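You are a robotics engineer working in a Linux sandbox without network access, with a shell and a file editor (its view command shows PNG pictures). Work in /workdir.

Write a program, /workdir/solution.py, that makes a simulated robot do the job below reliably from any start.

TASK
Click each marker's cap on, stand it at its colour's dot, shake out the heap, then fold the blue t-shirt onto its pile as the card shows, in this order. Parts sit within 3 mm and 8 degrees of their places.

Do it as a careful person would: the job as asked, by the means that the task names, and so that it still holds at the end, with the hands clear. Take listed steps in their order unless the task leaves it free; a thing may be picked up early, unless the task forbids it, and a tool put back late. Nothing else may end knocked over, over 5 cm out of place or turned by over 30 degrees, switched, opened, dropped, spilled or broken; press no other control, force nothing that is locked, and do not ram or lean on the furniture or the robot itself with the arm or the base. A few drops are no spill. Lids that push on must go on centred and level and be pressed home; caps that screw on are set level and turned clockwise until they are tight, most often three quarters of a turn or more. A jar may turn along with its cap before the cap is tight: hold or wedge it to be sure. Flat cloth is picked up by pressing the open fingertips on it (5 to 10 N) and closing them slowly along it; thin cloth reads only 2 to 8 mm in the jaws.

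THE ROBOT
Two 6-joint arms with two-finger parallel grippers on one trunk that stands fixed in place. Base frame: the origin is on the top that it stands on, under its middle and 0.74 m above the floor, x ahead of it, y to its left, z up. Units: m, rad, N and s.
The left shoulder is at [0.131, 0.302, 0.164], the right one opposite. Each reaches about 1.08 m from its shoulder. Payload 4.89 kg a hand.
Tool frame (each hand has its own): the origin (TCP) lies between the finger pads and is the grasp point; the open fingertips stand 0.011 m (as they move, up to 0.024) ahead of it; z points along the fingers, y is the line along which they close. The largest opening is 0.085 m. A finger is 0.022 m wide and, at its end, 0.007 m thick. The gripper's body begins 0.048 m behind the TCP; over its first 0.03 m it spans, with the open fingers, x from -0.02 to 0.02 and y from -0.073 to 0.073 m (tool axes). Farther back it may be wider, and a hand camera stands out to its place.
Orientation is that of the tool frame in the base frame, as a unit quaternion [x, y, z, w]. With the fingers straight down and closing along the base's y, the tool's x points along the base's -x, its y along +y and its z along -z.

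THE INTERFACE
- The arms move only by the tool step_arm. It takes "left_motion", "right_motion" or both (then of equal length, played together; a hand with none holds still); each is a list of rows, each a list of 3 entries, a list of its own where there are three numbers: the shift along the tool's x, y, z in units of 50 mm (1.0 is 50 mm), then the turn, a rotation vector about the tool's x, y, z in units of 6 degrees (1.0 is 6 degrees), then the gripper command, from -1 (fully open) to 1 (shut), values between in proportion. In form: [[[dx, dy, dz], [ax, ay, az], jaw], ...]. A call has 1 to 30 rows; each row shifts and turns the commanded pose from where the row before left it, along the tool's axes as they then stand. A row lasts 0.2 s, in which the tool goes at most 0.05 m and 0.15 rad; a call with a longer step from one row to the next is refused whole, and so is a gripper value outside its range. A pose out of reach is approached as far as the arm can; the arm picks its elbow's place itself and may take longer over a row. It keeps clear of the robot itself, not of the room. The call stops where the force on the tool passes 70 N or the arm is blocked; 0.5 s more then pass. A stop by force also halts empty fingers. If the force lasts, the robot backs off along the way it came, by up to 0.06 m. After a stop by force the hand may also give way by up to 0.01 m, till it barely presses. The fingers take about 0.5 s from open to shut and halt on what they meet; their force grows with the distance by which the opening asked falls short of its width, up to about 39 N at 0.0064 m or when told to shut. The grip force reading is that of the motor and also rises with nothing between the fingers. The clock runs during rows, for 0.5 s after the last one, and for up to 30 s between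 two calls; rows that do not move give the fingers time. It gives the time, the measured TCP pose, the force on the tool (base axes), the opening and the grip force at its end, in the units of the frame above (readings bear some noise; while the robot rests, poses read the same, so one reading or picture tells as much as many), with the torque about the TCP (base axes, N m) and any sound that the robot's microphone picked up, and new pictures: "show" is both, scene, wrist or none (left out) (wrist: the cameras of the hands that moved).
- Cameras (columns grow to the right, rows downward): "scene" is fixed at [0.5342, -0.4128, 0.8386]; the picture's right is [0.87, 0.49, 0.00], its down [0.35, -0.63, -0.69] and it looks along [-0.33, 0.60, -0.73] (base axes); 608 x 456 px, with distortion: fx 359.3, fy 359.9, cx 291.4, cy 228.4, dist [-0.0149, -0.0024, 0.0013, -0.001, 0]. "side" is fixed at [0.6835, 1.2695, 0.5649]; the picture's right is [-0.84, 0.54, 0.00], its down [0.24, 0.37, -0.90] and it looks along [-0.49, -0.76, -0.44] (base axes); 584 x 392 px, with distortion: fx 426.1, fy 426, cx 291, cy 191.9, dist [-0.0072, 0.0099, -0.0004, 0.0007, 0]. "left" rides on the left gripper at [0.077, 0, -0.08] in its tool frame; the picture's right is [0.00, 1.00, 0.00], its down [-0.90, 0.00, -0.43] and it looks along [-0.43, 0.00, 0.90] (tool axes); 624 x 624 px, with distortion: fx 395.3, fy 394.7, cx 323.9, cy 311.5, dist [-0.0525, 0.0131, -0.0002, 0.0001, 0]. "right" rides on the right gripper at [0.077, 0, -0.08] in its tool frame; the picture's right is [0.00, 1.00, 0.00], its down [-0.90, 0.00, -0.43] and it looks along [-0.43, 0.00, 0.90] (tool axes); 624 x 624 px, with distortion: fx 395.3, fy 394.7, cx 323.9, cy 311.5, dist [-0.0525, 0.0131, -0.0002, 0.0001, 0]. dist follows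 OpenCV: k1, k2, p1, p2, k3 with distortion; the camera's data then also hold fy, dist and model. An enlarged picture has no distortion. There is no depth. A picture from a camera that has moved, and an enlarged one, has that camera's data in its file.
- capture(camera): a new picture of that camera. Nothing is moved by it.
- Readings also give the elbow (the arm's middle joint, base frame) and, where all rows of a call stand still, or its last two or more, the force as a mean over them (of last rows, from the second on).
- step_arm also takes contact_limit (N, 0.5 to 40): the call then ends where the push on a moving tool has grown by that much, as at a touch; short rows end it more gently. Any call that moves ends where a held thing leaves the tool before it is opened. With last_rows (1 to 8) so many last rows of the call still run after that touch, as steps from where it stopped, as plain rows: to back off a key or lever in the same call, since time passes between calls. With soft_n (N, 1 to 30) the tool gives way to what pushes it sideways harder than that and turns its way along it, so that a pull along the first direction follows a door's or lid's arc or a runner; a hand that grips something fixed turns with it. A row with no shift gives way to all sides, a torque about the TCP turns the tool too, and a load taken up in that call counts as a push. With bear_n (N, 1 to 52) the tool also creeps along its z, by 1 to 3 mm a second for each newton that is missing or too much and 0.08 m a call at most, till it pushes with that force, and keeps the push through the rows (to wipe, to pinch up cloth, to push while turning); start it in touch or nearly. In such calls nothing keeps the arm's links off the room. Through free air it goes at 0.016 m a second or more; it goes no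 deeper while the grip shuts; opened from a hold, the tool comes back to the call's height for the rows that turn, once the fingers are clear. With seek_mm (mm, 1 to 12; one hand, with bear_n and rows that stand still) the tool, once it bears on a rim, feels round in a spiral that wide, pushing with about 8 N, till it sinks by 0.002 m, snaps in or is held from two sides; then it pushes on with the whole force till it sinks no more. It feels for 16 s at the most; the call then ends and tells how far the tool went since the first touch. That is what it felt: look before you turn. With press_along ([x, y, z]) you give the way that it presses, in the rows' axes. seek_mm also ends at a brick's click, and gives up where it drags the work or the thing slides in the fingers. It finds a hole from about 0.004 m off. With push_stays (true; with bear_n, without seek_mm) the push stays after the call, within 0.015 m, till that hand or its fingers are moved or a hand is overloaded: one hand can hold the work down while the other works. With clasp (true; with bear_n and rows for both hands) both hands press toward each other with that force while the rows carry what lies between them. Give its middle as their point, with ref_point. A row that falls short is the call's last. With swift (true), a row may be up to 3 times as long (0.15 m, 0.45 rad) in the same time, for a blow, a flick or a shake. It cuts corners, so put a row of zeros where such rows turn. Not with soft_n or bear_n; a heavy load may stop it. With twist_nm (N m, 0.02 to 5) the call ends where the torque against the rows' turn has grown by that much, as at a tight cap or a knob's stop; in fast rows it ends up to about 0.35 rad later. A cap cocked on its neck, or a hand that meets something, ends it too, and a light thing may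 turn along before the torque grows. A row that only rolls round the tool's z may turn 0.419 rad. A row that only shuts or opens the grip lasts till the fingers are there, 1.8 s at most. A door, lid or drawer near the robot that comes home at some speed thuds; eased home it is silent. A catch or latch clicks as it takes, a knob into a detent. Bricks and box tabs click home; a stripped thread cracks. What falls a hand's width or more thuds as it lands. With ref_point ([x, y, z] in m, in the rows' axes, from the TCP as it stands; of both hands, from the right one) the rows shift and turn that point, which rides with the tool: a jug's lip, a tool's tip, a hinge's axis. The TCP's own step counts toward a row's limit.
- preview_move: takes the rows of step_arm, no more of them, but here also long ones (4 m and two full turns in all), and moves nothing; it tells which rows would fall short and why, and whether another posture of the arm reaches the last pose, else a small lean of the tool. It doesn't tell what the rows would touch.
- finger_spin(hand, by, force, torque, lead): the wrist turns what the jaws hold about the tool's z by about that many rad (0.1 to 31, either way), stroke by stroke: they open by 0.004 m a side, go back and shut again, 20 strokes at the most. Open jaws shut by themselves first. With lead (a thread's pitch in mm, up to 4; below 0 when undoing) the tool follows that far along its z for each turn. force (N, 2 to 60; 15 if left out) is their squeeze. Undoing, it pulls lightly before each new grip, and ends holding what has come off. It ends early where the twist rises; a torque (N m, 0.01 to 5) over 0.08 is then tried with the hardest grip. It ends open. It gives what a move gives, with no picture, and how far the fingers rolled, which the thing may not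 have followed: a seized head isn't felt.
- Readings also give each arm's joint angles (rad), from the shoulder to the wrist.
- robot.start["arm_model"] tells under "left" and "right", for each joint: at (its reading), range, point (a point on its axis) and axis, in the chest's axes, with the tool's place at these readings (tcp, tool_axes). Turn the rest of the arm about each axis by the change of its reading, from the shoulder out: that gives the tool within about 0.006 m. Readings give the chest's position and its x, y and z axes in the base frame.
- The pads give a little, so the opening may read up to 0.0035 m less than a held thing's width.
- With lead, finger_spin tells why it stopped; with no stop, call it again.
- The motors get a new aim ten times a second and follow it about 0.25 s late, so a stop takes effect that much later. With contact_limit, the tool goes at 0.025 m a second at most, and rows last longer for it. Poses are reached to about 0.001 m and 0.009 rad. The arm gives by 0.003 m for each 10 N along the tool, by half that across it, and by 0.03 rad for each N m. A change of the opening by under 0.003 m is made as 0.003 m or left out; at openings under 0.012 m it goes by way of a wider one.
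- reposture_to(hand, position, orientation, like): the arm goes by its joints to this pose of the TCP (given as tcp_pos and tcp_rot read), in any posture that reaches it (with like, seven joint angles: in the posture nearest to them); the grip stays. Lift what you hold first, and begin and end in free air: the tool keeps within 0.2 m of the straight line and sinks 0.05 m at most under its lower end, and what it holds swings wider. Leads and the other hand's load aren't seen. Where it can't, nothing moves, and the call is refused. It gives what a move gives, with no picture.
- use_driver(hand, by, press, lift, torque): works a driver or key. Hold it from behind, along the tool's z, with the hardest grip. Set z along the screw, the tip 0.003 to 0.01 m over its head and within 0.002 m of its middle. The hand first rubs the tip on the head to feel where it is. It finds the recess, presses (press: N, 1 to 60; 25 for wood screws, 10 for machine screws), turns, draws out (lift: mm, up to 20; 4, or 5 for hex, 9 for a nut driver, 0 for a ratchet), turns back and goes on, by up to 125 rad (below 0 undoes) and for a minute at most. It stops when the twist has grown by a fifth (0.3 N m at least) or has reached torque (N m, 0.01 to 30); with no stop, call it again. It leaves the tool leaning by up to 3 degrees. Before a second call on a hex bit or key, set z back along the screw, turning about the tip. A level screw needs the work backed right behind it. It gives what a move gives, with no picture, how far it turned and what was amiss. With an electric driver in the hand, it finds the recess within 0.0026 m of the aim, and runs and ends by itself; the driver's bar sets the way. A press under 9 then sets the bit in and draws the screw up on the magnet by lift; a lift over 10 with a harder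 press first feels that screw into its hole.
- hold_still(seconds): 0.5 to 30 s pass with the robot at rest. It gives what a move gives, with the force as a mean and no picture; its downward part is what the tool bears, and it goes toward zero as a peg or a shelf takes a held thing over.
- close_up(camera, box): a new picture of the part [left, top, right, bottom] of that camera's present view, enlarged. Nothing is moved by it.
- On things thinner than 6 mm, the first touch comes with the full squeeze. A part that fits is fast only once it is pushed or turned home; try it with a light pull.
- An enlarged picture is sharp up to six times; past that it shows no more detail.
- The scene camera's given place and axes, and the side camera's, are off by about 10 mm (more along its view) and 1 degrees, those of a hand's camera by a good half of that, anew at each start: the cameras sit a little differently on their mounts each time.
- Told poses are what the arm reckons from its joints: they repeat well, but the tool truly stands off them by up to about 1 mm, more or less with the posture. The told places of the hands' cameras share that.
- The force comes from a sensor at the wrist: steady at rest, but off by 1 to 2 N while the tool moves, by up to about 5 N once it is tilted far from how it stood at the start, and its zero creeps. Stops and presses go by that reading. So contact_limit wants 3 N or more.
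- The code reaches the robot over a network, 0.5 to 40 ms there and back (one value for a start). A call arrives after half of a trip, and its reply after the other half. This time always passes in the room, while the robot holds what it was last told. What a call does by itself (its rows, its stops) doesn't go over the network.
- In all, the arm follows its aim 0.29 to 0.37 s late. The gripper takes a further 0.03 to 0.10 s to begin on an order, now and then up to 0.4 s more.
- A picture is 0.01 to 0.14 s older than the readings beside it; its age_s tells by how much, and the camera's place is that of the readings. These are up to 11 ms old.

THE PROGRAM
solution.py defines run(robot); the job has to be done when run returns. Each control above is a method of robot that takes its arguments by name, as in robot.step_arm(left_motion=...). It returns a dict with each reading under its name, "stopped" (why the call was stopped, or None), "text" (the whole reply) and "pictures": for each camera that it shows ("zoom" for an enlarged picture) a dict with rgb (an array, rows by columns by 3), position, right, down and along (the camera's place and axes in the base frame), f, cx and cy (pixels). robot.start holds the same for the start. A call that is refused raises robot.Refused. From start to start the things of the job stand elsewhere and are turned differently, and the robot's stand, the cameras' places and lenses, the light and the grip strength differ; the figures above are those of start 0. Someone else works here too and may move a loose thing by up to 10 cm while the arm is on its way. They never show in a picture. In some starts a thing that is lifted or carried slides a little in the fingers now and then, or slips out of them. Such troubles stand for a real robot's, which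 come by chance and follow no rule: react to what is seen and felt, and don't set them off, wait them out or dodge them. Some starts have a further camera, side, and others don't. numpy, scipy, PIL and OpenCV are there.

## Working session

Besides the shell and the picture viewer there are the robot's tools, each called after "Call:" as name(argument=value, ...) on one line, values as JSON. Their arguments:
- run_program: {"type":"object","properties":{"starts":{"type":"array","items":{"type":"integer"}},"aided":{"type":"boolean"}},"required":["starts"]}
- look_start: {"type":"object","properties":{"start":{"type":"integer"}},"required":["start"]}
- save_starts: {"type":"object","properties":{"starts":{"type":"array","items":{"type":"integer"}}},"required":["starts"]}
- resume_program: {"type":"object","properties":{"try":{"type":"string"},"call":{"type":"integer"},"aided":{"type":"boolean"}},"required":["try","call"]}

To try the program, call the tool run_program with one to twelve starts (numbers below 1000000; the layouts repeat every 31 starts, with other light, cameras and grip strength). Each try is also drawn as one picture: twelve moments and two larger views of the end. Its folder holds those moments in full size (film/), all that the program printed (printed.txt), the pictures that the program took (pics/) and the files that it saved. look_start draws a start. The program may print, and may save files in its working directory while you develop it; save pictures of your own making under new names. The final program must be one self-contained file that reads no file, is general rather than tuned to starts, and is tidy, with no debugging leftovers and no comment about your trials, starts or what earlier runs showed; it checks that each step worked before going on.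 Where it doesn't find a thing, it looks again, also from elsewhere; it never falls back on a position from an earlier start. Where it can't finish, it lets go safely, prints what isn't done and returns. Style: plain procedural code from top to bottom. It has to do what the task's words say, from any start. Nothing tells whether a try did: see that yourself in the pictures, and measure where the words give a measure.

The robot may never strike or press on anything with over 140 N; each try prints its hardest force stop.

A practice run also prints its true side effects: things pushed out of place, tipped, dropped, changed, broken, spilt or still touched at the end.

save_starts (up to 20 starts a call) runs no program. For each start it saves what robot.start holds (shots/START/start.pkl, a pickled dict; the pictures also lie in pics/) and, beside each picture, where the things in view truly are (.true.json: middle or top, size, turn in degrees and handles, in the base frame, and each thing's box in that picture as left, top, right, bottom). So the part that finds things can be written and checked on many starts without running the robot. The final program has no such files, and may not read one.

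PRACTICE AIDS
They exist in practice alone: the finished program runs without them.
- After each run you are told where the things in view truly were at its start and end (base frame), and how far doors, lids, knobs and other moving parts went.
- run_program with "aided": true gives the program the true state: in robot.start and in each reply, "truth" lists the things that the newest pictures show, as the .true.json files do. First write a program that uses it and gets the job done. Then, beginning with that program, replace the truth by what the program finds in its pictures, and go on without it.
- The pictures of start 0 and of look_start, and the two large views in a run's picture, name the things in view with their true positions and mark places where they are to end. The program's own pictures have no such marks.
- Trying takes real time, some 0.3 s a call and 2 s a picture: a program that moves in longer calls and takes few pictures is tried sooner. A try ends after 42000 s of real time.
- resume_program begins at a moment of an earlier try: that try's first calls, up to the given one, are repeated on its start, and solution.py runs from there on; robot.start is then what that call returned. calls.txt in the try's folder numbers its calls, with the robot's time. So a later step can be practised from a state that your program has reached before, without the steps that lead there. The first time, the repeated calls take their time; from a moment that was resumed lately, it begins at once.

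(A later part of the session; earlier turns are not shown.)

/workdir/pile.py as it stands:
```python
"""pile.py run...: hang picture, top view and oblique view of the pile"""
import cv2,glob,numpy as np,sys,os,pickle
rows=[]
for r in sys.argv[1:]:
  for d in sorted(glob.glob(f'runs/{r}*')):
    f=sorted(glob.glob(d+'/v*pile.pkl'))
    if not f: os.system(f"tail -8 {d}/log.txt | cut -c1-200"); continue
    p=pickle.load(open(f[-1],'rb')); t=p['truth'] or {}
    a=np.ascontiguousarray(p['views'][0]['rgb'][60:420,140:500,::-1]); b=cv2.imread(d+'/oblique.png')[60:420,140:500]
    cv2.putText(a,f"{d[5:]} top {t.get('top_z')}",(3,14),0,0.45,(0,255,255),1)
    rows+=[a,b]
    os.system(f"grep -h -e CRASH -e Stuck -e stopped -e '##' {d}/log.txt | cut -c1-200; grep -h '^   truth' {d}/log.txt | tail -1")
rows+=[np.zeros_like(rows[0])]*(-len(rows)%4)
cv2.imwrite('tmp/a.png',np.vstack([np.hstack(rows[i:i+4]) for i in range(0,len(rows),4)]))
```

```bash
cd /workdir && cat src/fold.py src/e6.py src/e7.py
```

```text
ASIDE = (vec(-0.1, 0.9, 0.3), tool(250, 0), OPEN)
HALF_WIDTH, HOLD_WIDTH, COLLAR = 0.105, 0.075, 0.473


def overview(other):
    return lookout("left", vec(0.31, 0.53, 0) + S["shift"], 0.62, (270, 300, 240, 330), other)


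def inspect(tag, z=0.003):
    """The shirt on the table, seen by both hands' cameras."""
    approach({"left": overview(rest()), "right": (*rest(), OPEN)})
    views = [glance("left")]
    approach({"left": ASIDE, "right": lookout("right", vec(0.31, 0.38, 0) + S["shift"], 0.48, (100, 120, 80, 140), ASIDE)})
    views.append(glance("right"))
    keep(tag, views)
    return cloth_map(views, z)


def ways(lie):
    """The directions up the shirt and to its right."""
    return flat(lie[2]), flat(lie[2] - math.pi / 2)


def edge_at(m, point, way, depth=0.004):
    """The spot just inside the shirt's outline on a line through the point, on the side to which the way leads."""
    line_ = at(point, 0) + np.arange(-0.06, 0.06, 0.001)[:, None] * way
    inside = np.flatnonzero(read(m, "outside", line_) < 0)
    if not len(inside):
        raise Stuck("the shirt's edge isn't where it should be")
    return line_[inside[-1]] - depth * way


def on_table(spot):
    return np.minimum(spot, at(S["table"][1] - 0.012, 0))


def farthest(m, way):
    """The spot just inside the shirt's outline that lies farthest along a way."""
    end = at(m["points"][(m["points"] @ way[:2]).argmax()], 0)
    return end + 0.008 * inward(m, end)


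def hanging_length():
    """How far the shirt hangs down from the left hand."""
    top = tip_of("left")
    approach({"right": lookout("right", at(top, 0.3), 0.5, (90, 75, 105), None, (80, 70, 60))})
    v = glance("right")
    keep("hang", [v])
    heights, across = np.arange(top[2] - 0.15, 0.03, -0.004), unit(np.cross(top - v["place"], Z))
    grid = at(top, 0) + heights[:, None, None] * Z + np.arange(-0.16, 0.16, 0.004)[:, None] * across
    labels, count = ndimage.label(ndimage.binary_opening(is_blue(warp(v, grid)) & (warp(v, grid, v["hidden"]) == 0), iterations=2))
    if not count:
        raise Stuck("the shirt doesn't hang from the hand")
    return top[2] - heights[(labels == 1 + np.bincount(labels.ravel())[1:].argmax()).any(1)].min()


def over_the_edge(span, z):
    edge, y = S["table"][1, 0], max(0.24, 0.26 + S["shift"][1])
    return {"right": vec(edge + 0.04, y, z), "left": vec(edge + 0.02, y + span, z)}


def stretch(span):
    """Draws the shirt taut between the hands beyond the table's front edge, and shakes it. Gives the distance between the hands."""
    slack = over_the_edge(span - 0.04, 0.37)
    follow(plan({h: [at(tip_of(h), max(0.22, tip_of(h)[2] + 0.05)), slack[h]] for h in HANDS}))
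    follow(plan({"right": [slack["right"]], "left": [slack["left"] + 0.2 * Y]}), step=0.005, contact_limit=3)
    span = np.linalg.norm(tip_of("left") - tip_of("right")) - 0.012
    print("span", span)
    follow(plan({h: [p] for h, p in over_the_edge(span, 0.37).items()}))
    shake(HANDS, 0.09, 2)
    return span


def shake_out(m, spot):
    """Shakes the shirt from this spot, takes its lowest corner with the right hand, shakes it between both and draws it onto the table."""
    edge, dy = S["table"][1, 0], S["shift"][1]
    tail, way = vec(edge - 0.15, max(0.31 + dy, 0.31), 0), flat(110 * DEG)
    follow(pinch(m, {"left": [spot, at(spot, 0.3), at((spot + tail) / 2 + 0.08 * X, 0.6), at(tail + 0.07 * way, 0.66)]}, width=0.03))
    shake(["left"], 0.10, 3)
    length = hanging_length()
    print("hang length", length)
    follow(plan({"left": [at(tail, length + 0.02), at(tail + 0.10 * way, length - 0.06), at(tail + 0.40 * way, max(0.05, length - 0.33))]}))
    approach({"right": lookout("right", tail + 0.08 * way, 0.35, (90, 110, 70))})
    views = [glance("right")]
    keep("tail", views)
    m = cloth_map(views, 0.005)
    spot = on_table(farthest(m, -way))
    pinch(m, {"right": [spot, at(spot, 0.22), over_the_edge(length, 0.37)["right"]]})
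    span = stretch(length)
    end = vec(edge - 0.18 + 0.27 * max(dy, 0), max(0.29, 0.27 + dy), 0)
    rights = [over_the_edge(span, 0.14)["right"], at(end + 0.10 * X, 0.07), at(end, 0.012)]
    follow(plan({"right": rights, "left": [r + span * flat(angle * DEG) for r, angle in zip(rights, (93, 113, 134 + 45 * max(dy, 0)))]}))
    p, R = pose("left")
    go({"left": (p, R, 0.03), "rows": 3}, {"left": (p + 0.07 * Z, R)})


def best_lie():
    """Where the spread shirt fits best between the board, the left arm's foot and the table's edges."""
    edge = outline([1, -1])[0]

    def space(lie):
        points = on_shirt(lie, *edge.T)
        (x, y), near = S["table"][1] - points[:, :2].max(0), points[:, 1].min() - boxes()[0, 1, 1]
        return min(np.hypot(points[:, 0] - ARM_BASE[0], points[:, 1] + ARM_BASE[1]).min() - 0.075, (x + 0.04) / 3, (y + 0.02) / 1.5, near - 0.005)

    return max((vec(S["table"][1, 0] - 0.008 - 0.17 * math.sin(angle * DEG), y + S["shift"][1], angle * DEG)
                for angle in range(92, 108, 2) for y in np.arange(0.25, 0.35, 0.01)), key=space)


def hem_hold(m, lie, side):
    up, out = ways(lie)[0], side * ways(lie)[1]
    near = m["points"][np.linalg.norm(m["points"] - on_shirt(lie, 0, 0.17 * side)[:2], axis=1) < 0.1]
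    return on_table(edge_at(m, at(near[(near @ (out - up)[:2]).argmax()], 0) + 0.016 * up, out))


def cuff_hold(m, lie, side, u):
    """A spot on the cuff, so far up the shirt, and the way out from it."""
    out = on_shirt((0, 0, lie[2]), -0.575, 0.818 * side)
    return on_table(edge_at(m, on_shirt(lie, u, side * (0.21 + 0.7 * (u - 0.268))), out)), out


def spread(m, lie, side):
    """Lifts the shirt by the hem corner and the sleeve of this side, shakes it and draws it flat over the table's front edge."""
    spots, goal = {"left": cuff_hold(m, lie, side, 0.345)[0]}, best_lie()
    if opening("right") > 0.01:
        spots["right"] = hem_hold(m, lie, side)
    pinch(m, {h: [spot, at(spot, 0.22), over_the_edge(0.35, 0.37)[h]] for h, spot in spots.items()})
    span = stretch(0.35)
    up, out = ways(goal)
    ends = {"right": on_shirt(goal, 0.01, -0.162)}
    ends["left"] = ends["right"] + span * (0.965 * up - 0.262 * out)
    high = over_the_edge(span, 0.16)
    lay(plan({h: stroked([high[h], at(end + 0.35 * out, 0.11), at(end + 0.08 * out, 0.05), at(end, 0.007)], -0.03 * out) for h, end in ends.items()}), 0.048)


def fold_side(m, lie, side):
    """Folds this side of the shirt, with its sleeve, onto the back."""
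    out = side * ways(lie)[1]
    cuff, off_cuff = cuff_hold(m, lie, side, V["cuff"])
    tracks = {}
    for hand, spot, turn, stroke in [("right", hem_hold(m, lie, side), 0, -out), ("left", cuff, V["turn"] * side, off_cuff - 2 * (off_cuff @ out) * out)]:
        flap = side * in_shirt(lie, spot)[1] - HALF_WIDTH
        arc = [np.r_[spot - across * flap * out + (0.014 + up * flap * V["arc"]) * Z, turn * across / 2] for across, up in [(0.5, 0.7), (1.4, 0.75), (2, 0)]]
        tracks[hand] = [spot] + stroked(arc, 0.045 * stroke)
    lay(pinch(m, tracks, {"right": out, "left": off_cuff if V["turn"] else out}))


def strip_edge():
    return np.clip(outline([1, -1])[0], [-1, -HALF_WIDTH], [1, HALF_WIDTH])

VARS = {32: dict(kind="hem", src="031_start2/v01_after.pkl", film=HANDS, y=0.47, short=0.02)}


def end_holds(m, lie, sign, depth=0.004, inset=0.013):
    """Spots near the two corners of an end of the strip: the inner one, then the outer one."""
    up, out = ways(lie)
    us, ws = in_shirt(lie, m["points"])
    spots = []
    for side in (-1, 1):
        k = (sign * us + side * ws).argmax()
        spots.append(edge_at(m, on_shirt(lie, us[k], ws[k] - side * inset), sign * up, depth))
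    return spots


def fold_hem(m, lie):
    up = ways(lie)[0]
    drag = (on_shirt(lie, COLLAR, 0)[1] - V["y"]) / up[1]
    spots = dict(zip(("right", "left"), end_holds(m, lie, -1)))
    across = {h: in_shirt(lie, spot)[1] for h, spot in spots.items()}
    print(spots, across, drag)
    steps = [(0.02, 0.1), (COLLAR - 0.36 - drag, 0.22), (0.3 - drag, 0.19), (0.40 - drag, 0.09), (COLLAR - drag - 0.02, 0.03)]
    legs = pinch(m, {h: [spot] + [on_shirt(lie, u, across[h], z) for u, z in steps] for h, spot in spots.items()}, {h: up for h in HANDS})
    follow(legs[:3], step=0.035)
    views = [glance(h) for h in HANDS]
    keep("dragged", views)
    guess_ = np.r_[on_shirt(lie, -drag, 0)[:2], lie[2]]
    moved, misses = refine(cloth_map(views, 0.005), guess_, strip_edge()[strip_edge()[:, 0] > 0.37])
    print("dragged", guess_, moved, agreement(misses, 0.006))
    lay(plan({h: stroked([on_shirt(moved, u, w, z) for u, z in [(0.40, 0.09), (COLLAR - V["short"], 0.022)]], 0.025 * up) for h, w in across.items()}), step=0.03)
    return moved


def run(robot):
    global V
    begin(robot)
    V = VARS[RUN]
    def job():
        m = old_map(V["src"], 0.005)
        FILM.update(V.get("film", ()))
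        lie, miss = refine(m, np.array([0.389, 0.326, 99 * DEG]), strip_edge())
        print(V, lie, agreement(miss, 0.008))
        fold_hem(m, lie)
        inspect("after", 0.01)
    guarded(job)

VARS = {35: dict(kind="peel", src="032_start2/v02_after.pkl", film=HANDS), 36: dict(kind="pat", src="033_start2/v01_pile.pkl")}
SCENE = [("scene", (230, 60, 530, 360))]


def look_at_pile():
    centre = vec(0.35, 0.081, 0.06) + S["shift"]
    approach({"left": ASIDE, "right": lookout("right", centre, 0.36, (120, 140, 100, 160), ASIDE)})
    views = [glance("right", False)]
    approach({"right": lookout("right", centre, 0.36, (100, 120, 80), ASIDE, (65, 55))})
    views.append(glance("right", False))
    keep("pile", views[:1])
    if _LOG:
        cv2.imwrite("oblique.png", views[1]["rgb"][:, :, ::-1])


def by_side(m, lie):
    up, out = ways(lie)
    us = in_shirt(lie, m["points"])[0]
    centre, tracks = vec(0.35, 0.081, 0.05) + S["shift"], {}
    spots = {h: edge_at(m, on_shirt(lie, u, -HALF_WIDTH), -out, 0.006) for h, u in (("left", us.max() - 0.05), ("right", us.min() + 0.02))}
    span, mid = np.linalg.norm(spots["left"] - spots["right"]), (spots["left"] + spots["right"]) / 2
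    turn = 180 - lie[2] / DEG
    for (h, spot), s, x in zip(spots.items(), (1, -1), (-0.122 + 0.05, -0.122 + 0.05 + span)):
        tracks[h] = [spot + 0.003 * Z, at(spot + 0.09 * out, 0.12), at(spot + 0.16 * out, 0.3)]
        tracks[h] += [np.r_[vec(0.42, 0.25, 0.32) + s * span / 2 * flat(lie[2] + turn * DEG / 2), turn / 2]]
        tracks[h] += stroked([np.r_[centre + vec(x, y, z), turn] for y, z in [(-0.12, 0.26), (-0.12, 0.205), (-0.01, 0.105), (0.092, 0.022)]], 0.02 * Y)
    legs = pinch(m, tracks, {h: out for h in HANDS}, 0.03)
    follow(legs[:4], 0.035)
    film("hang", SCENE)
    lay(legs[4:], 0.025)


def by_end(m, lie):
    up, out = ways(lie)
    us = in_shirt(lie, m["points"])[0]
    centre, tracks = vec(0.35, 0.081, 0.05) + S["shift"], {}
    spots = {h: edge_at(m, on_shirt(lie, us.max() - 0.05, s * HALF_WIDTH), s * out, 0.006) for h, s in (("left", -1), ("right", 1))}
    span = np.linalg.norm(spots["left"] - spots["right"]) - 0.012
    turn = -lie[2] / DEG
    for (h, spot), s in zip(spots.items(), (1, -1)):
        tracks[h] = [spot + 0.003 * Z, at(spot - 0.09 * up, 0.12), at(spot - 0.16 * up, 0.3)]
        tracks[h] += [np.r_[vec(0.46, 0.25, 0.32) + s * span / 2 * flat(lie[2] + math.pi / 2 + turn * DEG / 2), turn / 2]]
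        tracks[h] += stroked([np.r_[centre + vec(x, s * span / 2, z), turn] for x, z in [(0.135, 0.26), (0.135, 0.2), (0.03, 0.105), (-0.075, 0.022)]], -0.03 * X)
    legs = pinch(m, tracks, {h: out for h in HANDS}, 0.03)
    follow(legs[:4], 0.035)
    film("hang", SCENE)
    lay(legs[4:], 0.025)


def peel(m, lie):
    up, out = ways(lie)
    us = in_shirt(lie, m["points"])[0]
    centre, tracks = vec(0.35, 0.081, 0.05) + S["shift"], {}
    spots = {h: edge_at(m, on_shirt(lie, u, HALF_WIDTH), out, d) for h, u, d in (("left", us.max() - 0.055, 0.018), ("right", us.min() + 0.05, 0.008))}
    span = np.linalg.norm(spots["left"] - spots["right"])
    r, a0 = spots["right"], math.atan2(*(spots["left"] - spots["right"])[1::-1]) / DEG
    rights = [(r + vec(-0.03, 0, 0.05), a0 + 8), (r + vec(-0.05, 0, 0.075), 135), (r + vec(-0.04, -0.03, 0.10), 165), (centre + vec(0.09, 0.05, 0.07), 180), (centre + vec(0.09, -0.05, 0.045), 180), (centre + vec(0.09, -0.095, 0.022), 180)]
    for h, k in (("left", 1), ("right", 0)):
        tracks[h] = [spots[h] + 0.003 * Z] + stroked([np.r_[p + k * span * flat(a * DEG), a - a0] for p, a in rights], -0.02 * Y)
    legs = pinch(m, tracks, {h: out for h in HANDS}, 0.036)
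    follow(legs[:3], 0.025)
    film("hang", SCENE)
    lay(legs[3:], 0.025)


def pat():
    centre = vec(0.35, 0.081, 0.05) + S["shift"]
    R = tool(0, 0)
    travel("right", centre + vec(0, -0.05, 0.12), tool(180, 0), 0.0)
    R = tool(180, 0)
    for x, y in [(-0.06, -0.055), (-0.02, -0.055), (0.02, -0.055), (0.06, -0.055), (0.09, -0.06), (0.06, -0.02), (0.0, -0.02)]:
        p = centre + vec(x, y, 0.0235)
        go({"right": (p + 0.055 * Z, R, 0.02)}, {"right": (p + 0.008 * Z, R), "step": 0.02})
        say("pat")
        go({"right": (p + 0.055 * Z, R)})


def run(robot):
    global V
    begin(robot)
    V = VARS[RUN]
    def job():
        m = old_map(V["src"], 0.01)
        FILM.update(V.get("film", ()))
        lie = np.array([0.457, 0.031, 1.659])
        peel(m, lie) if V["kind"] == "peel" else pat()
        look_at_pile()
    guarded(job)
```

Call:
resume_program(try="032_start2", call=110, aided=true)

```text
start 2: the program ran to its end; ended at 277 s after 20 calls; force stops 0; side effects: none; picture: runs/035_start2/film.png
truly, at the start (base frame, m): red marker middle [0.39, -0.071, 0.017], turned 105.0 degrees; yellow marker middle [0.5, -0.071, 0.017], turned 105.0 degrees; green marker middle [0.335, -0.071, 0.017], turned 105.0 degrees; purple marker middle [0.445, -0.071, 0.017], turned 105.0 degrees; red marker cap middle [0.225, 0.04, 0.019], turned -49.0 degrees; yellow marker cap middle [0.143, 0.018, 0.019], turned 164.0 degrees; green marker cap middle [0.289, -0.096, 0.019], turned 138.0 degrees; purple marker cap middle [0.189, -0.084, 0.019], turned 59.0 degrees; blue t-shirt middle [0.11, 1.012, -0.005], its own corners (two of the hem, then the upper outer ends) [[0.102, 0.932, -0.038], [0.088, 1.009, -0.039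], [0.21, 1.023, -0.039], [0.034, 0.956, -0.037]], the middle of its top edge [0.168, 1.102, -0.038], 17% lying open; folded blue t-shirt middle [0.4, 0.131, 0.04], turned 91.0 degrees; folded blue t-shirt middle [0.392, 0.126, 0.019], turned 89.0 degrees; class board middle [0.335, 0.048, 0.011], turned 90.0 degrees; marker block middle [0.177, 0.158, 0.029], turned 90.0 degrees
truly, at the end (base frame, m): red marker middle [0.39, -0.071, 0.017], turned 104.0 degrees; yellow marker middle [0.5, -0.071, 0.017], turned 104.0 degrees; green marker middle [0.335, -0.071, 0.017], turned 104.0 degrees; purple marker middle [0.445, -0.071, 0.017], turned 104.0 degrees; red marker cap middle [0.227, 0.041, 0.019], turned 41.0 degrees; yellow marker cap middle [0.143, 0.021, 0.018], turned 102.0 degrees; green marker cap middle [0.29, -0.094, 0.019], turned 50.0 degrees; purple marker cap middle [0.188, -0.082, 0.019], turned 138.0 degrees; blue t-shirt middle [0.412, 0.129, 0.066], its own corners (two of the hem, then the upper outer ends) [[0.27, 0.186, 0.047], [0.37, 0.064, 0.057], [0.346, 0.117, 0.071], [0.449, 0.156, 0.059]], the middle of its top edge [0.311, 0.164, 0.06], 28% lying open; class board middle [0.335, 0.048, 0.011], turned 90.0 degrees; folded blue t-shirt middle [0.4, 0.131, 0.04], turned 91.0 degrees; folded blue t-shirt middle [0.392, 0.126, 0.019], turned 89.0 degrees; marker block middle [0.177, 0.158, 0.029], turned 90.0 degrees
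```

Call:
resume_program(try="033_start2", call=130, aided=true)

```text
start 2: the program ran to its end; ended at 313 s after 19 calls; force stops 0; side effects: none; picture: runs/036_start2/film.png
truly, at the start (base frame, m): red marker middle [0.39, -0.071, 0.017], turned 105.0 degrees; yellow marker middle [0.5, -0.071, 0.017], turned 105.0 degrees; green marker middle [0.335, -0.071, 0.017], turned 105.0 degrees; purple marker middle [0.445, -0.071, 0.017], turned 105.0 degrees; red marker cap middle [0.225, 0.04, 0.019], turned -49.0 degrees; yellow marker cap middle [0.143, 0.018, 0.019], turned 164.0 degrees; green marker cap middle [0.289, -0.096, 0.019], turned 138.0 degrees; purple marker cap middle [0.189, -0.084, 0.019], turned 59.0 degrees; blue t-shirt middle [0.11, 1.012, -0.005], its own corners (two of the hem, then the upper outer ends) [[0.102, 0.932, -0.038], [0.088, 1.009, -0.039], [0.21, 1.023, -0.039], [0.034, 0.956, -0.037]], the middle of its top edge [0.168, 1.102, -0.038], 17% lying open; folded blue t-shirt middle [0.4, 0.131, 0.04], turned 91.0 degrees; folded blue t-shirt middle [0.392, 0.126, 0.019], turned 89.0 degrees; class board middle [0.335, 0.048, 0.011], turned 90.0 degrees; marker block middle [0.177, 0.158, 0.029], turned 90.0 degrees
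truly, at the end (base frame, m): red marker middle [0.39, -0.071, 0.017], turned 104.0 degrees; yellow marker middle [0.5, -0.071, 0.017], turned 104.0 degrees; green marker middle [0.335, -0.071, 0.017], turned 104.0 degrees; purple marker middle [0.445, -0.071, 0.017], turned 104.0 degrees; red marker cap middle [0.227, 0.041, 0.019], turned 41.0 degrees; yellow marker cap middle [0.143, 0.021, 0.018], turned 102.0 degrees; green marker cap middle [0.29, -0.094, 0.019], turned 50.0 degrees; purple marker cap middle [0.188, -0.082, 0.019], turned 138.0 degrees; blue t-shirt middle [0.41, 0.131, 0.062], its own corners (two of the hem, then the upper outer ends) [[0.276, 0.206, 0.056], [0.352, 0.178, 0.058], [0.338, 0.193, 0.052], [0.416, 0.088, 0.066]], the middle of its top edge [0.288, 0.132, 0.054], 28% lying open; class board middle [0.335, 0.048, 0.011], turned 90.0 degrees; folded blue t-shirt middle [0.4, 0.131, 0.04], turned 91.0 degrees; folded blue t-shirt middle [0.392, 0.126, 0.019], turned 89.0 degrees; marker block middle [0.177, 0.158, 0.029], turned 90.0 degrees
```

```bash
cd /workdir && cat runs/035_start2/log.txt runs/036_start2/log.txt | cut -c1-500; python pile.py 035 036
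```

```text
[pressed] t=246.0 wall=19 | l [0.507, 0.472, 0.029] F[-0.7, 0.6, 9.0] w0.0363 | r [0.537, 0.328, 0.031] F[-0.2, -2.1, 13.3] w0.0374
[pinch left [0.507 0.472 0.006] [95.  0.] right [0.536 0.329 0.008] [275.  -0.] cost 1] t=247.4 wall=43 | l [0.506, 0.472, 0.03] F[-1.8, -0.1, 13.6] w0.0048 | r [0.536, 0.329, 0.032] F[-4.8, -0.6, 18.6] w0.0022
[pile] t=277.2 wall=210 | l [-0.104, 0.898, 0.304] F[-0.1, 0.2, -0.5] w0.0851 | r [0.444, -0.122, 0.162] F[-3.0, 0.5, -0.8] w0.0851
   truth pile {'corners': [[0.532, 0.056, 0.066], [0.429, 0.269, 0.07], [0.267, 0.195, 0.042], [0.341, -0.008, 0.036]], 'top_z': 0.099, 'own_corners': [[0.27, 0.186, 0.047], [0.37, 0.064, 0.057], [0.346, 0.117, 0.071], [0.449, 0.156, 0.059]], 'lies_open': 0.28, 'neck': [0.311, 0.164, 0.06]}
[pat] t=291.2 wall=237 | l [-0.104, 0.898, 0.299] F[0.2, 0.2, -0.4] w0.0851 | r [0.34, 0.076, 0.083] F[-0.6, -1.0, 6.8] w0.0200
[pat] t=293.7 wall=260 | l [-0.104, 0.898, 0.299] F[0.0, 0.1, -0.2] w0.0851 | r [0.381, 0.076, 0.084] F[0.6, -1.3, 5.3] w0.0200
[pat] t=296.1 wall=284 | l [-0.104, 0.898, 0.299] F[0.0, 0.1, -0.4] w0.0851 | r [0.42, 0.077, 0.085] F[0.4, -1.2, 7.8] w0.0200
[pat] t=298.5 wall=307 | l [-0.104, 0.898, 0.299] F[0.0, 0.1, 0.0] w0.0851 | r [0.461, 0.076, 0.085] F[0.0, -0.8, 7.1] w0.0200
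[pat] t=301.0 wall=331 | l [-0.104, 0.898, 0.299] F[0.0, 0.1, -0.3] w0.0851 | r [0.49, 0.071, 0.085] F[1.0, -1.4, 8.0] w0.0200
[pat] t=303.6 wall=354 | l [-0.104, 0.898, 0.299] F[0.1, 0.1, -0.4] w0.0851 | r [0.46, 0.111, 0.085] F[-0.2, -1.1, 10.0] w0.0200
[pat] t=306.2 wall=377 | l [-0.104, 0.898, 0.299] F[-0.1, 0.1, -0.4] w0.0851 | r [0.4, 0.112, 0.085] F[0.3, -1.6, 7.3] w0.0200
[pile] t=312.6 wall=393 | l [-0.1, 0.899, 0.3] F[-0.5, 0.1, -0.1] w0.0851 | r [0.444, -0.121, 0.162] F[-3.0, 0.4, -0.6] w0.0847
   truth pile {'corners': [[0.509, 0.045, 0.065], [0.512, 0.229, 0.07], [0.284, 0.221, 0.059], [0.274, 0.032, 0.061]], 'top_z': 0.085, 'own_corners': [[0.276, 0.206, 0.056], [0.352, 0.178, 0.058], [0.338, 0.193, 0.052], [0.416, 0.088, 0.066]], 'lies_open': 0.28, 'neck': [0.288, 0.132, 0.054]}
   truth pile {'corners': [[0.532, 0.056, 0.066], [0.429, 0.269, 0.07], [0.267, 0.195, 0.042], [0.341, -0.008, 0.036]], 'top_z': 0.099, 'own_corners': [[0.27, 0.186, 0.047], [0.37, 0.064, 0.057], [0.346, 0.117, 0.071], [0.449, 0.156, 0.059]], 'lies_open': 0.28, 'neck': [0.311, 0.164, 0.06]}
   truth pile {'corners': [[0.509, 0.045, 0.065], [0.512, 0.229, 0.07], [0.284, 0.221, 0.059], [0.274, 0.032, 0.061]], 'top_z': 0.085, 'own_corners': [[0.276, 0.206, 0.056], [0.352, 0.178, 0.058], [0.338, 0.193, 0.052], [0.416, 0.088, 0.066]], 'lies_open': 0.28, 'neck': [0.288, 0.132, 0.054]}
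```

View /workdir/tmp/a.png

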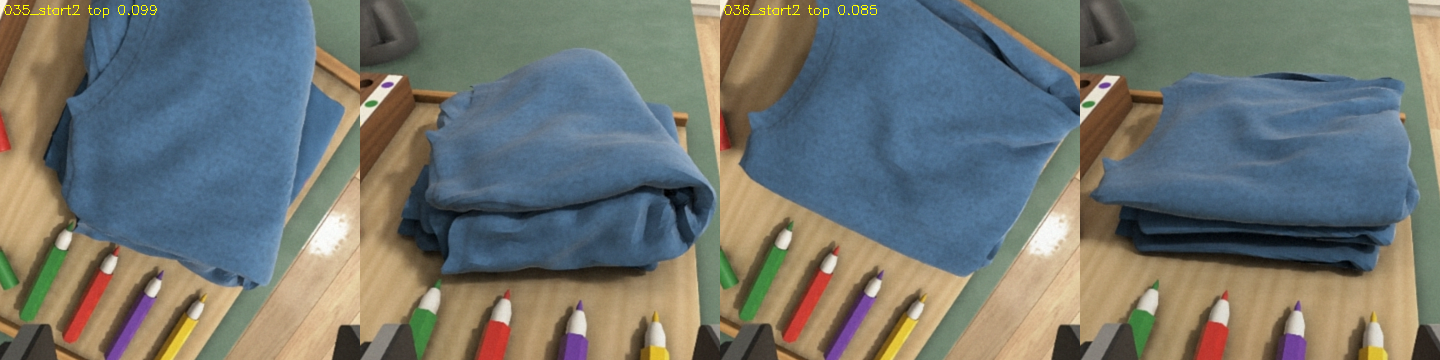

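```bash
cd /workdir && cat src/e3.py src/e4.py src/e5.py src/z3.py; for r in 023 024 025 026 027; do echo == $r; grep -v "^\[pressed\|stopped" runs/${r}_*/log.txt | cut -c1-260 | tail -8; done
```

```text
VARS = {23: dict(kind="g", side=1), 24: dict(kind="g", side=-1), 25: dict(kind="m", side=1, cuff=0.315, turn=70, arc=1.0)}


def collar_lie(m, lie):
    edge = outline([1, -1])[0]
    return refine(m, lie, edge[edge[:, 0] > 0.37])[0]


def gravity_fold(m, lie, side):
    up, out = ways(lie)[0], side * ways(lie)[1]
    corner = hem_hold(m, lie, side)
    spots = {"right": edge_at(m, corner - 0.052 * out, -up, 0.012), "left": edge_at(m, on_shirt(collar_lie(m, lie), 0.46, HALF_WIDTH * side), up, 0.014)}
    print("spots", spots)
    span = 0.43
    x0 = 0.27 + S["shift"][0] if side > 0 else 0.49 + S["shift"][0]
    y = 0.27 + S["shift"][1]
    def both(x, z, span):
        return {"right": vec(x, y, z), "left": vec(x, y + span, z)}
    first = 0.54 + S["shift"][0] if side > 0 else 0.26 + S["shift"][0]
    top = both(first, 0.41, span - 0.03)
    follow(pinch(m, {h: [spot, at(spot + 0.1 * -out, 0.2), top[h]] for h, spot in spots.items()}, {h: out for h in HANDS}))
    follow(plan({"right": [top["right"]], "left": [top["left"] + 0.15 * Y]}), step=0.005, contact_limit=3)
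    span = np.linalg.norm(tip_of("left") - tip_of("right")) - 0.012
    print("span", span)
    follow(plan({h: [p] for h, p in both(first, 0.41, span).items()}))
    shake(HANDS, 0.03, 2)
    film("hang", [("scene", (0, 0, 456, 456))])
    d = -side
    path = [both(first, 0.37, span), both(x0 - d * 0.06, 0.25, span), both(x0, 0.212, span)]
    follow(plan({h: [p[h] for p in path] for h in HANDS}), step=0.03)
    film("turn", [("scene", (0, 0, 456, 456))])
    path = [both(x0 - d * 0.105, 0.11, span), both(x0 - d * 0.205, 0.012, span)]
    lay(plan({h: stroked([p[h] for p in path], -0.02 * d * X) for h in HANDS}), 0.03)


def run(robot):
    global V
    begin(robot)
    V = VARS[RUN]
    def job():
        m = old_map("022_start2/v05_flat.pkl")
        FILM.update(HANDS)
        lie, miss = match(m, *outline([1, -1]))
        print(V, lie, collar_lie(m, lie))
        if V["kind"] == "g":
            gravity_fold(m, lie, V["side"])
        else:
            fold_side(m, lie, V["side"])
        inspect("after", 0.005)
    guarded(job)

VARS = {27: dict()}


def end_holds(m, lie, u, sign, w=0.085):
    """Spots near the two corners of an end of the strip."""
    up = ways(lie)[0]
    us, ws = in_shirt(lie, m["points"])
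    band = ws[np.abs(us - (u - sign * 0.03)) < 0.01]
    return [edge_at(m, on_shirt(lie, u, w), sign * up) for w in (band.min() + 0.014, band.max() - 0.014)]


def run(robot):
    global V
    begin(robot)
    V = VARS[RUN]
    def job():
        m = old_map("023_start2/v01_after.pkl", 0.005)
        FILM.update(HANDS)
        lie, miss = refine(m, np.array([0.44, 0.32, 1.57]), strip_edge())
        print(V, lie)
        inner, outer = end_holds(m, lie, 0, -1)
        span = np.linalg.norm(outer - inner)
        print(inner, outer, span)
        def both(c, angle):
            return {"left": np.r_[c + span / 2 * flat(angle * DEG), angle], "right": np.r_[c - span / 2 * flat(angle * DEG), angle]}
        mid = (inner + outer) / 2
        path = [both(mid + vec(0, 0.1, 0.12), 0), both(mid + vec(0, 0.17, 0.3), 0), both(mid + vec(0, 0.17, 0.52), 0), both(vec(0.54, 0.39, 0.53), 90)]
        follow(pinch(m, {h: [spot] + [p[h] for p in path] for h, spot in (("left", outer), ("right", inner))}, {h: Y for h in HANDS}), 0.035)
        film("hang", [("scene", (150, 0, 550, 400))])
        path = [both(vec(0.53, 0.39, 0.47), 90), both(vec(0.30, 0.39, 0.25), 90)]
        follow(plan({h: [p[h][:3] for p in path] for h in HANDS}), 0.03)
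        film("turn", [("scene", (150, 0, 550, 400))])
        path = [both(vec(0.42, 0.39, 0.135), 90), both(vec(0.53, 0.39, 0.025), 90)]
        lay(plan({h: stroked([p[h][:3] for p in path], 0.025 * X) for h in HANDS}), 0.03)
        inspect("after", 0.005)
    guarded(job)

S28 = "028_start2/v01_after.pkl"
VARS = {29: dict(src=S28, cuff=0.345, turn=70, arc=[(0.4, 0.35), (1.5, 0.4)], stroke=0.03),
        30: dict(src=S28, cuff=0.345, turn=0, arc=[(1.0, 0.92)], stroke=0.03),
        31: dict(src=S28, cuff=0.325, turn=70, arc=[(1.0, 0.92)], stroke=0.03)}


def fold_side(m, lie, sleeve, side):
    out = side * ways(lie)[1]
    cuff, off_cuff = cuff_hold(m, sleeve, side, V["cuff"])
    tracks = {}
    for hand, spot, turn, stroke in [("right", vec(0.56, 0.412, 0), 0, -out), ("left", cuff, V["turn"] * side, off_cuff - 2 * (off_cuff @ out) * out if V["turn"] else -out)]:
        flap = side * in_shirt(lie, spot)[1] - HALF_WIDTH - 0.008
        arc = [np.r_[spot - across * flap * out + (0.007 * across + up * flap) * Z, turn * across / 2] for across, up in V["arc"] + [(2, 0)]]
        tracks[hand] = [spot] + stroked(arc, V["stroke"] * stroke)
    lay(pinch(m, tracks, {"right": out, "left": off_cuff if V["turn"] else out}), 0.025)


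def run(robot):
    global V
    begin(robot)
    V = VARS[RUN]
    def job():
        m = old_map(V["src"])
        FILM.update(V.get("film", ()))
        edge = outline([1])[0]
        sleeve, miss = refine(m, np.array([0.40, 0.34, 105 * DEG]), edge[(edge[:, 1] > 0.2) | (edge[:, 0] > 0.4)])
        print(V, sleeve, agreement(miss, 0.005))
        fold_side(m, np.array([0.389, 0.326, 99 * DEG]), sleeve, 1)
        inspect("after", 0.005)
    guarded(job)


HEAP = {0: 205, 1: 180, 2: 160, 3: 140}


def run(robot):
    global V
    begin(robot)
    V = {}
    try:
        quick_setup()
        pretend_slid()
        approach({"left": (*aim(vec(0.02, 0.95, -0.04) + S["shift"], tool(200, 5), 0.36), OPEN), "right": (*rest(), OPEN)})
        views = [glance("left")]
        keep("heap", views)
        m = cloth_map(views, -0.03)
        way = flat(HEAP[START % 4] * DEG)
        shake_out(m, at(edge_at(m, at(m["points"].mean(0), 0) + 0.09 * way, way, 0.008), -0.04))
        approach({"left": overview(None)})
        views = [glance("left")]
        keep("diag", views)
        m = cloth_map(views, 0.003)
        (lie, miss), side = max([(match(m, *side_piece(s)), s) for s in (1, -1)], key=lambda r: agreement(r[0][1], 0.008))
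        print("diag", lie, side, agreement(miss, 0.008), print_area(m), "goal", best_lie(), "hem at", in_shirt(lie, tip_of("right")))
        if agreement(miss, 0.008) < 0.7 or np.linalg.norm(on_shirt(lie, 0, 0.17 * side) - tip_of("right")) > 0.06:
            return
        FILM.update(HANDS)
        spread(m, lie, side)
        m = inspect("flat")
        lie, miss = match(m, *outline([1, -1]))
        print("flat", lie, agreement(miss, 0.012), print_area(m))
    except Exception as e:
        import traceback
        print("CRASH", traceback.format_exc()[-700:])
        say("end")
== 023
{'kind': 'g', 'side': 1} [0.325 0.31  1.711] [0.325 0.307 1.715]
spots {'right': array([0.447, 0.39 , 0.   ]), 'left': array([0.366, 0.759, 0.   ])}
[pinch right [0.447 0.39  0.002] [98. 15.] left [0.366 0.761 0.003] [98.  0.] cost 5] t=151.7 wall=746 | l [0.366, 0.76, 0.026] F[-0.9, 1.0, 13.1] w0.0030 | r [0.446, 0.394, 0.028] F[-1.7, 1.2, 7.7] w0.0019
span 0.4555989830370932
[after] t=181.0 wall=957 | l [-0.099, 0.901, 0.301] F[0.0, 0.4, 0.1] w0.0851 | r [0.38, 0.313, 0.375] F[-0.8, 0.1, -0.3] w0.0847
   truth after {'corners': [[0.536, 0.313, 0.009], [0.528, 0.787, 0.015], [0.358, 0.811, 0.004], [0.362, 0.335, 0.012]], 'top_z': 0.024, 'own_corners': [[0.52, 0.314, 0.002], [0.502, 0.376, 0.002], [0.538, 0.725, 0.001], [0.4, 0.669, 0.009]], 'lies_open': 0.48
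== 024
{'kind': 'g', 'side': -1} [0.325 0.31  1.711] [0.325 0.307 1.715]
spots {'right': array([0.252, 0.317, 0.   ]), 'left': array([0.158, 0.729, 0.   ])}
[pinch right [0.252 0.317 0.002] [278. -15.] left [0.158 0.731 0.002] [298.  15.] cost 8] t=151.8 wall=29 | l [0.16, 0.727, 0.028] F[0.6, 1.7, 15.0] w0.0015 | r [0.251, 0.322, 0.028] F[-2.3, -0.3, 7.5] w0.0019
span 0.44489908591416744
[after] t=179.3 wall=172 | l [-0.1, 0.9, 0.301] F[0.1, 0.1, 0.3] w0.0851 | r [0.382, 0.314, 0.375] F[-1.6, 0.2, -0.3] w0.0847
   truth after {'corners': [[0.495, 0.785, 0.013], [0.345, 0.771, 0.007], [0.326, 0.309, 0.007], [0.5, 0.336, 0.006]], 'top_z': 0.037, 'own_corners': [[0.448, 0.354, 0.002], [0.439, 0.348, 0.003], [0.475, 0.719, 0.018], [0.362, 0.638, 0.001]], 'lies_open': 0.4
== 025
{'kind': 'm', 'side': 1, 'cuff': 0.315, 'turn': 70, 'arc': 1.0} [0.325 0.31  1.711] [0.325 0.307 1.715]
[pinch right [0.495 0.421 0.002] [98. 15.] left [0.519 0.658 0.003] [83.  0.] cost 11] t=152.1 wall=29 | l [0.519, 0.658, 0.026] F[-2.2, 0.7, 12.7] w0.0030 | r [0.494, 0.426, 0.028] F[-2.6, 0.2, 8.2] w0.0019
[after] t=166.7 wall=99 | l [-0.101, 0.898, 0.3] F[0.0, 0.2, 0.2] w0.0851 | r [0.38, 0.314, 0.374] F[-0.5, -0.3, 0.3] w0.0851
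   truth after {'corners': [[0.417, 0.359, 0.01], [0.317, 0.793, 0.004], [0.006, 0.631, 0.005], [0.213, 0.284, 0.011]], 'top_z': 0.035, 'own_corners': [[0.35, 0.367, 0.006], [0.221, 0.304, 0.005], [0.01, 0.641, 0.005], [0.211, 0.641, 0.031]], 'lies_open': 0.67
== 026
  File "solution.py", line 315, in approach
    return [play({hand: path}) for (hand, _), path in zip(order, paths)]
            ~~~~^^^^^^^^^^^^^^
  File "solution.py", line 120, in play
    raise Stuck("an arm fell short of its goal")
<run_path>.Stuck: an arm fell short of its goal

[end] t=187.9 wall=235 | l [0.497, 0.388, 0.092] F[0.2, 1.2, 0.0] w0.0244 | r [0.38, 0.312, 0.375] F[-0.5, -0.5, -0.4] w0.0847
== 027
{} [0.433 0.325 1.575]
[0.376 0.333 0.   ] [0.526 0.315 0.   ] 0.15127898623925679
[pinch left [0.527 0.316 0.002] [200.  15.] right [0.376 0.334 0.002] [80. 15.] cost 31] t=193.5 wall=35 | l [0.522, 0.314, 0.028] F[-0.8, 2.3, 11.4] w0.0015 | r [0.377, 0.339, 0.028] F[-1.7, 0.9, 9.6] w0.0030
[after] t=217.7 wall=221 | l [-0.1, 0.901, 0.302] F[0.0, 0.5, -0.1] w0.0847 | r [0.38, 0.314, 0.376] F[-1.1, -1.0, -0.1] w0.0851
   truth after {'corners': [[0.531, 0.316, 0.005], [0.536, 0.472, 0.013], [0.339, 0.449, 0.033], [0.334, 0.297, 0.021]], 'top_z': 0.082, 'own_corners': [[0.532, 0.461, 0.002], [0.381, 0.32, 0.059], [0.483, 0.293, 0.001], [0.495, 0.47, 0.001]], 'lies_open': 0.2
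```

```bash
cd /workdir && cat top.py both.py pile.py dry3.py dry2.py mk.sh; ls runs
```

```text
"""top views of kept pictures: top.py [-z] glob..."""
from tsee import *
args=sys.argv[1:]; zoom=1.0
if args[0].startswith('-'): zoom=float(args.pop(0)[1:])
ims=[]
for f in [f for a in args for f in sorted(glob.glob('runs/'+a+'.pkl'))]:
    d=pickle.load(open(f,'rb')); setup(d); views=d['views']
    m=cloth_map(views[::-1],0.005)
    if m is None: continue
    c=(m['points'].min(0)+m['points'].max(0))/2; half=max(np.ptp(m['points'],axis=0).max()/2+0.03,0.17)
    n=int(390*zoom); g=np.dstack([*np.meshgrid(c[0]+np.linspace(-half,half,n),c[1]+np.linspace(-half,half,n),indexing='ij'),np.full((n,n),0.06 if 'pile' in f else 0.005)])
    im=np.zeros((n,n,3),np.uint8)
    for v in views:
        ok=warp(v,g,255-255*v['hidden'])==255; im[ok]=warp(v,g)[ok]
    im=np.ascontiguousarray(im[:,:,::-1]); t=d['truth'] or {}
    r=cv2.minAreaRect((m['points']*1000).astype(np.float32))
    for k,s in enumerate([f[5:-4].replace('start',''),f"top {t.get('top_z')} open {t.get('lies_open')} {min(r[1]):.0f}x{max(r[1]):.0f}"]): cv2.putText(im,s,(3,13+14*k),0,0.42,(0,255,255),1)
    ims.append(im)
sheet(ims,'tmp/a.png',min(len(ims),max(1,int(4/zoom))),int(390*zoom))
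"""both.py run [zoom]: the run's sheet beside its top views"""
import cv2,glob,numpy as np,sys,os
r=sys.argv[1]
os.system(f"python top.py -{sys.argv[2] if len(sys.argv)>2 else 1.0} '{r}*/v*'")
a=cv2.imread('tmp/a.png'); f=glob.glob(f'runs/{r}*/sheet.png')
if f:
    b=cv2.imread(f[0]); w=max(a.shape[1],b.shape[1]); pad=lambda x: np.pad(x,((0,0),(0,w-x.shape[1]),(0,0)))
    cv2.imwrite('tmp/a.png',np.vstack([pad(b),pad(a)]))
os.system(f"grep -h -v -e '^   truth' -e pressed runs/{r}*/log.txt | cut -c1-210; grep -h '^   truth' runs/{r}*/log.txt | tail -1; tail -qn1 runs/{r}*/calls.txt")
"""pile.py run...: hang picture, top view and oblique view of the pile"""
import cv2,glob,numpy as np,sys,os,pickle
rows=[]
for r in sys.argv[1:]:
  for d in sorted(glob.glob(f'runs/{r}*')):
    f=sorted(glob.glob(d+'/v*pile.pkl'))
    if not f: os.system(f"tail -8 {d}/log.txt | cut -c1-200"); continue
    p=pickle.load(open(f[-1],'rb')); t=p['truth'] or {}
    a=np.ascontiguousarray(p['views'][0]['rgb'][60:420,140:500,::-1]); b=cv2.imread(d+'/oblique.png')[60:420,140:500]
    cv2.putText(a,f"{d[5:]} top {t.get('top_z')}",(3,14),0,0.45,(0,255,255),1)
    rows+=[a,b]
    os.system(f"grep -h -e CRASH -e Stuck -e stopped -e '##' {d}/log.txt | cut -c1-200; grep -h '^   truth' {d}/log.txt | tail -1")
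rows+=[np.zeros_like(rows[0])]*(-len(rows)%4)
cv2.imwrite('tmp/a.png',np.vstack([np.hstack(rows[i:i+4]) for i in range(0,len(rows),4)]))
"""kinematic dry run of a resumed experiment: dry3.py pkl run..."""
import sys, os, pickle, numpy as np
from fake import Fake
from scipy.spatial.transform import Rotation as Rot
d=pickle.load(open('runs/'+sys.argv[1],'rb'))
for n in sys.argv[2:]:
    os.environ['RUN']=n
    G={}
    exec(open('solution.py').read(),G)
    f=Fake(0,G); f.thick=0.003
    for h,(p,R) in d['poses'].items():
        for r in (f.r,f.start): r[h+'_tcp_pos']=p.tolist(); r[h+'_tcp_rot']=Rot.from_matrix(R).as_quat().tolist()
    G['keep']=lambda tag,views: None
    G['film']=lambda *a: None
    G['say']=lambda t='': print('!!',t) if t.startswith('pinch') else None
    G['print']=lambda *a: print('!!',*a)
    G['run'](f)
    print('!! time',f.r['time'])
"""kinematic dry run of the cloth steps with drawn maps"""
import sys, os, numpy as np, traceback, cv2
from fake import Fake
np.set_printoptions(precision=3,suppress=True,linewidth=200)
for n in sys.argv[1:]:
    os.environ['START']=n
    G={}
    exec(open('solution.py').read(),G)
    f=Fake(int(n)%31,G); f.thick=0.003
    tags=[]
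    G['keep']=lambda tag,views: tags.append(tag)
    G['film']=lambda *a: None
    G['say']=lambda t='': print('!!',t) if t.startswith('pinch') else None
    G['print']=lambda *a: print('!!',*a)
    def cloth_map(views,z,G=G,tags=tags):
        S=G['S']; sh=S['shift']; tag=tags[-1]; H=G['HALF_SHIRT']; full=np.vstack([H,(H*[1,-1])[::-1]]); lie=G['best_lie']()
        if tag=='heap': poly=np.array([(-.04,.87),(.14,.92),(.13,1.04),(-0.02,1.01)])+sh[:2]
        elif tag=='tail': poly=np.array([(.47,.05),(.4,.3),(.25,.3),(.38,.04)])+[sh[0],max(.31,.31+sh[1])]
        else:
            if tag=='diag': lie=np.array([.174+sh[0]+.27*max(sh[1],0),max(.29,.27+sh[1])+.03,1.36+max(sh[1],0)]); full=np.vstack([H[1:],(H*[1,-1])[:4:-1]])
            if tag=='one': full=np.clip(full,[-1,-.1],[1,1])
            if tag=='strip': full=np.clip(full,[-1,-.1],[1,.1])
            if tag=='half':
                full=np.clip(full,[.235,-.1],[1,.1]); lie=np.r_[G['on_shirt'](lie,-0.235-(lie[1]-sh[1]-0.273)/np.sin(lie[2]),0)[:2],lie[2]]
            poly=G['on_shirt'](lie,*full.T)[:,:2]
        body=np.zeros(G['CELLS'],np.uint8); cv2.fillPoly(body,[((poly-G['CORNER'])/0.002)[:,::-1].round().astype(np.int32)],1); body=body>0
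        nd=G['ndimage']
        return dict(rgb=np.zeros((*body.shape,3),np.uint8),seen=np.ones_like(body),body=body,points=G['CORNER']+0.002*np.argwhere(body),outside=np.where(body,.5-nd.distance_transform_edt(body),nd.distance_transform_edt(~body)-.5)*.002)
    G['cloth_map']=cloth_map
    def hl(G=G):
        G['approach']({"right": G['lookout']("right", G['at'](G['tip_of']('left'), 0.3), 0.5, (90, 75, 105), None, (80, 70, 60))}); return 0.38
    G['hanging_length']=hl
    print('!! start',n)
    G['run'](f)
    print('!! time',f.r['time'])
#!/bin/bash
cd /workdir/src; cat "$@" > ../solution.py
002_start1
004_start5
005_start3
006_start0
006_start11
006_start3
006_start7
007_start3
008_start10
008_start13
008_start18
008_start19
008_start21
008_start22
008_start25
008_start3
008_start4
008_start5
008_start6
008_start9
009_start7
010_start7
010_start8
011_start7
011_start8
012_start7
012_start8
013_start31
013_start32
013_start33
013_start34
013_start35
013_start39
013_start44
013_start45
014_start32
014_start39
014_start40
014_start49
014_start52
014_start56
015_start31
015_start32
015_start33
015_start34
015_start35
015_start39
015_start44
015_start45
016_start31
016_start32
017_start33
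018_start33
019_start33
020_start33
021_start0
021_start1
021_start14
021_start2
021_start3
021_start7
021_start8
021_start9
022_start0
022_start2
022_start7
022_start9
023_start2
024_start2
025_start2
026_start2
027_start2
028_start2
029_start2
030_start2
031_start2
032_start2
033_start2
034_start2
035_start2
036_start2
```

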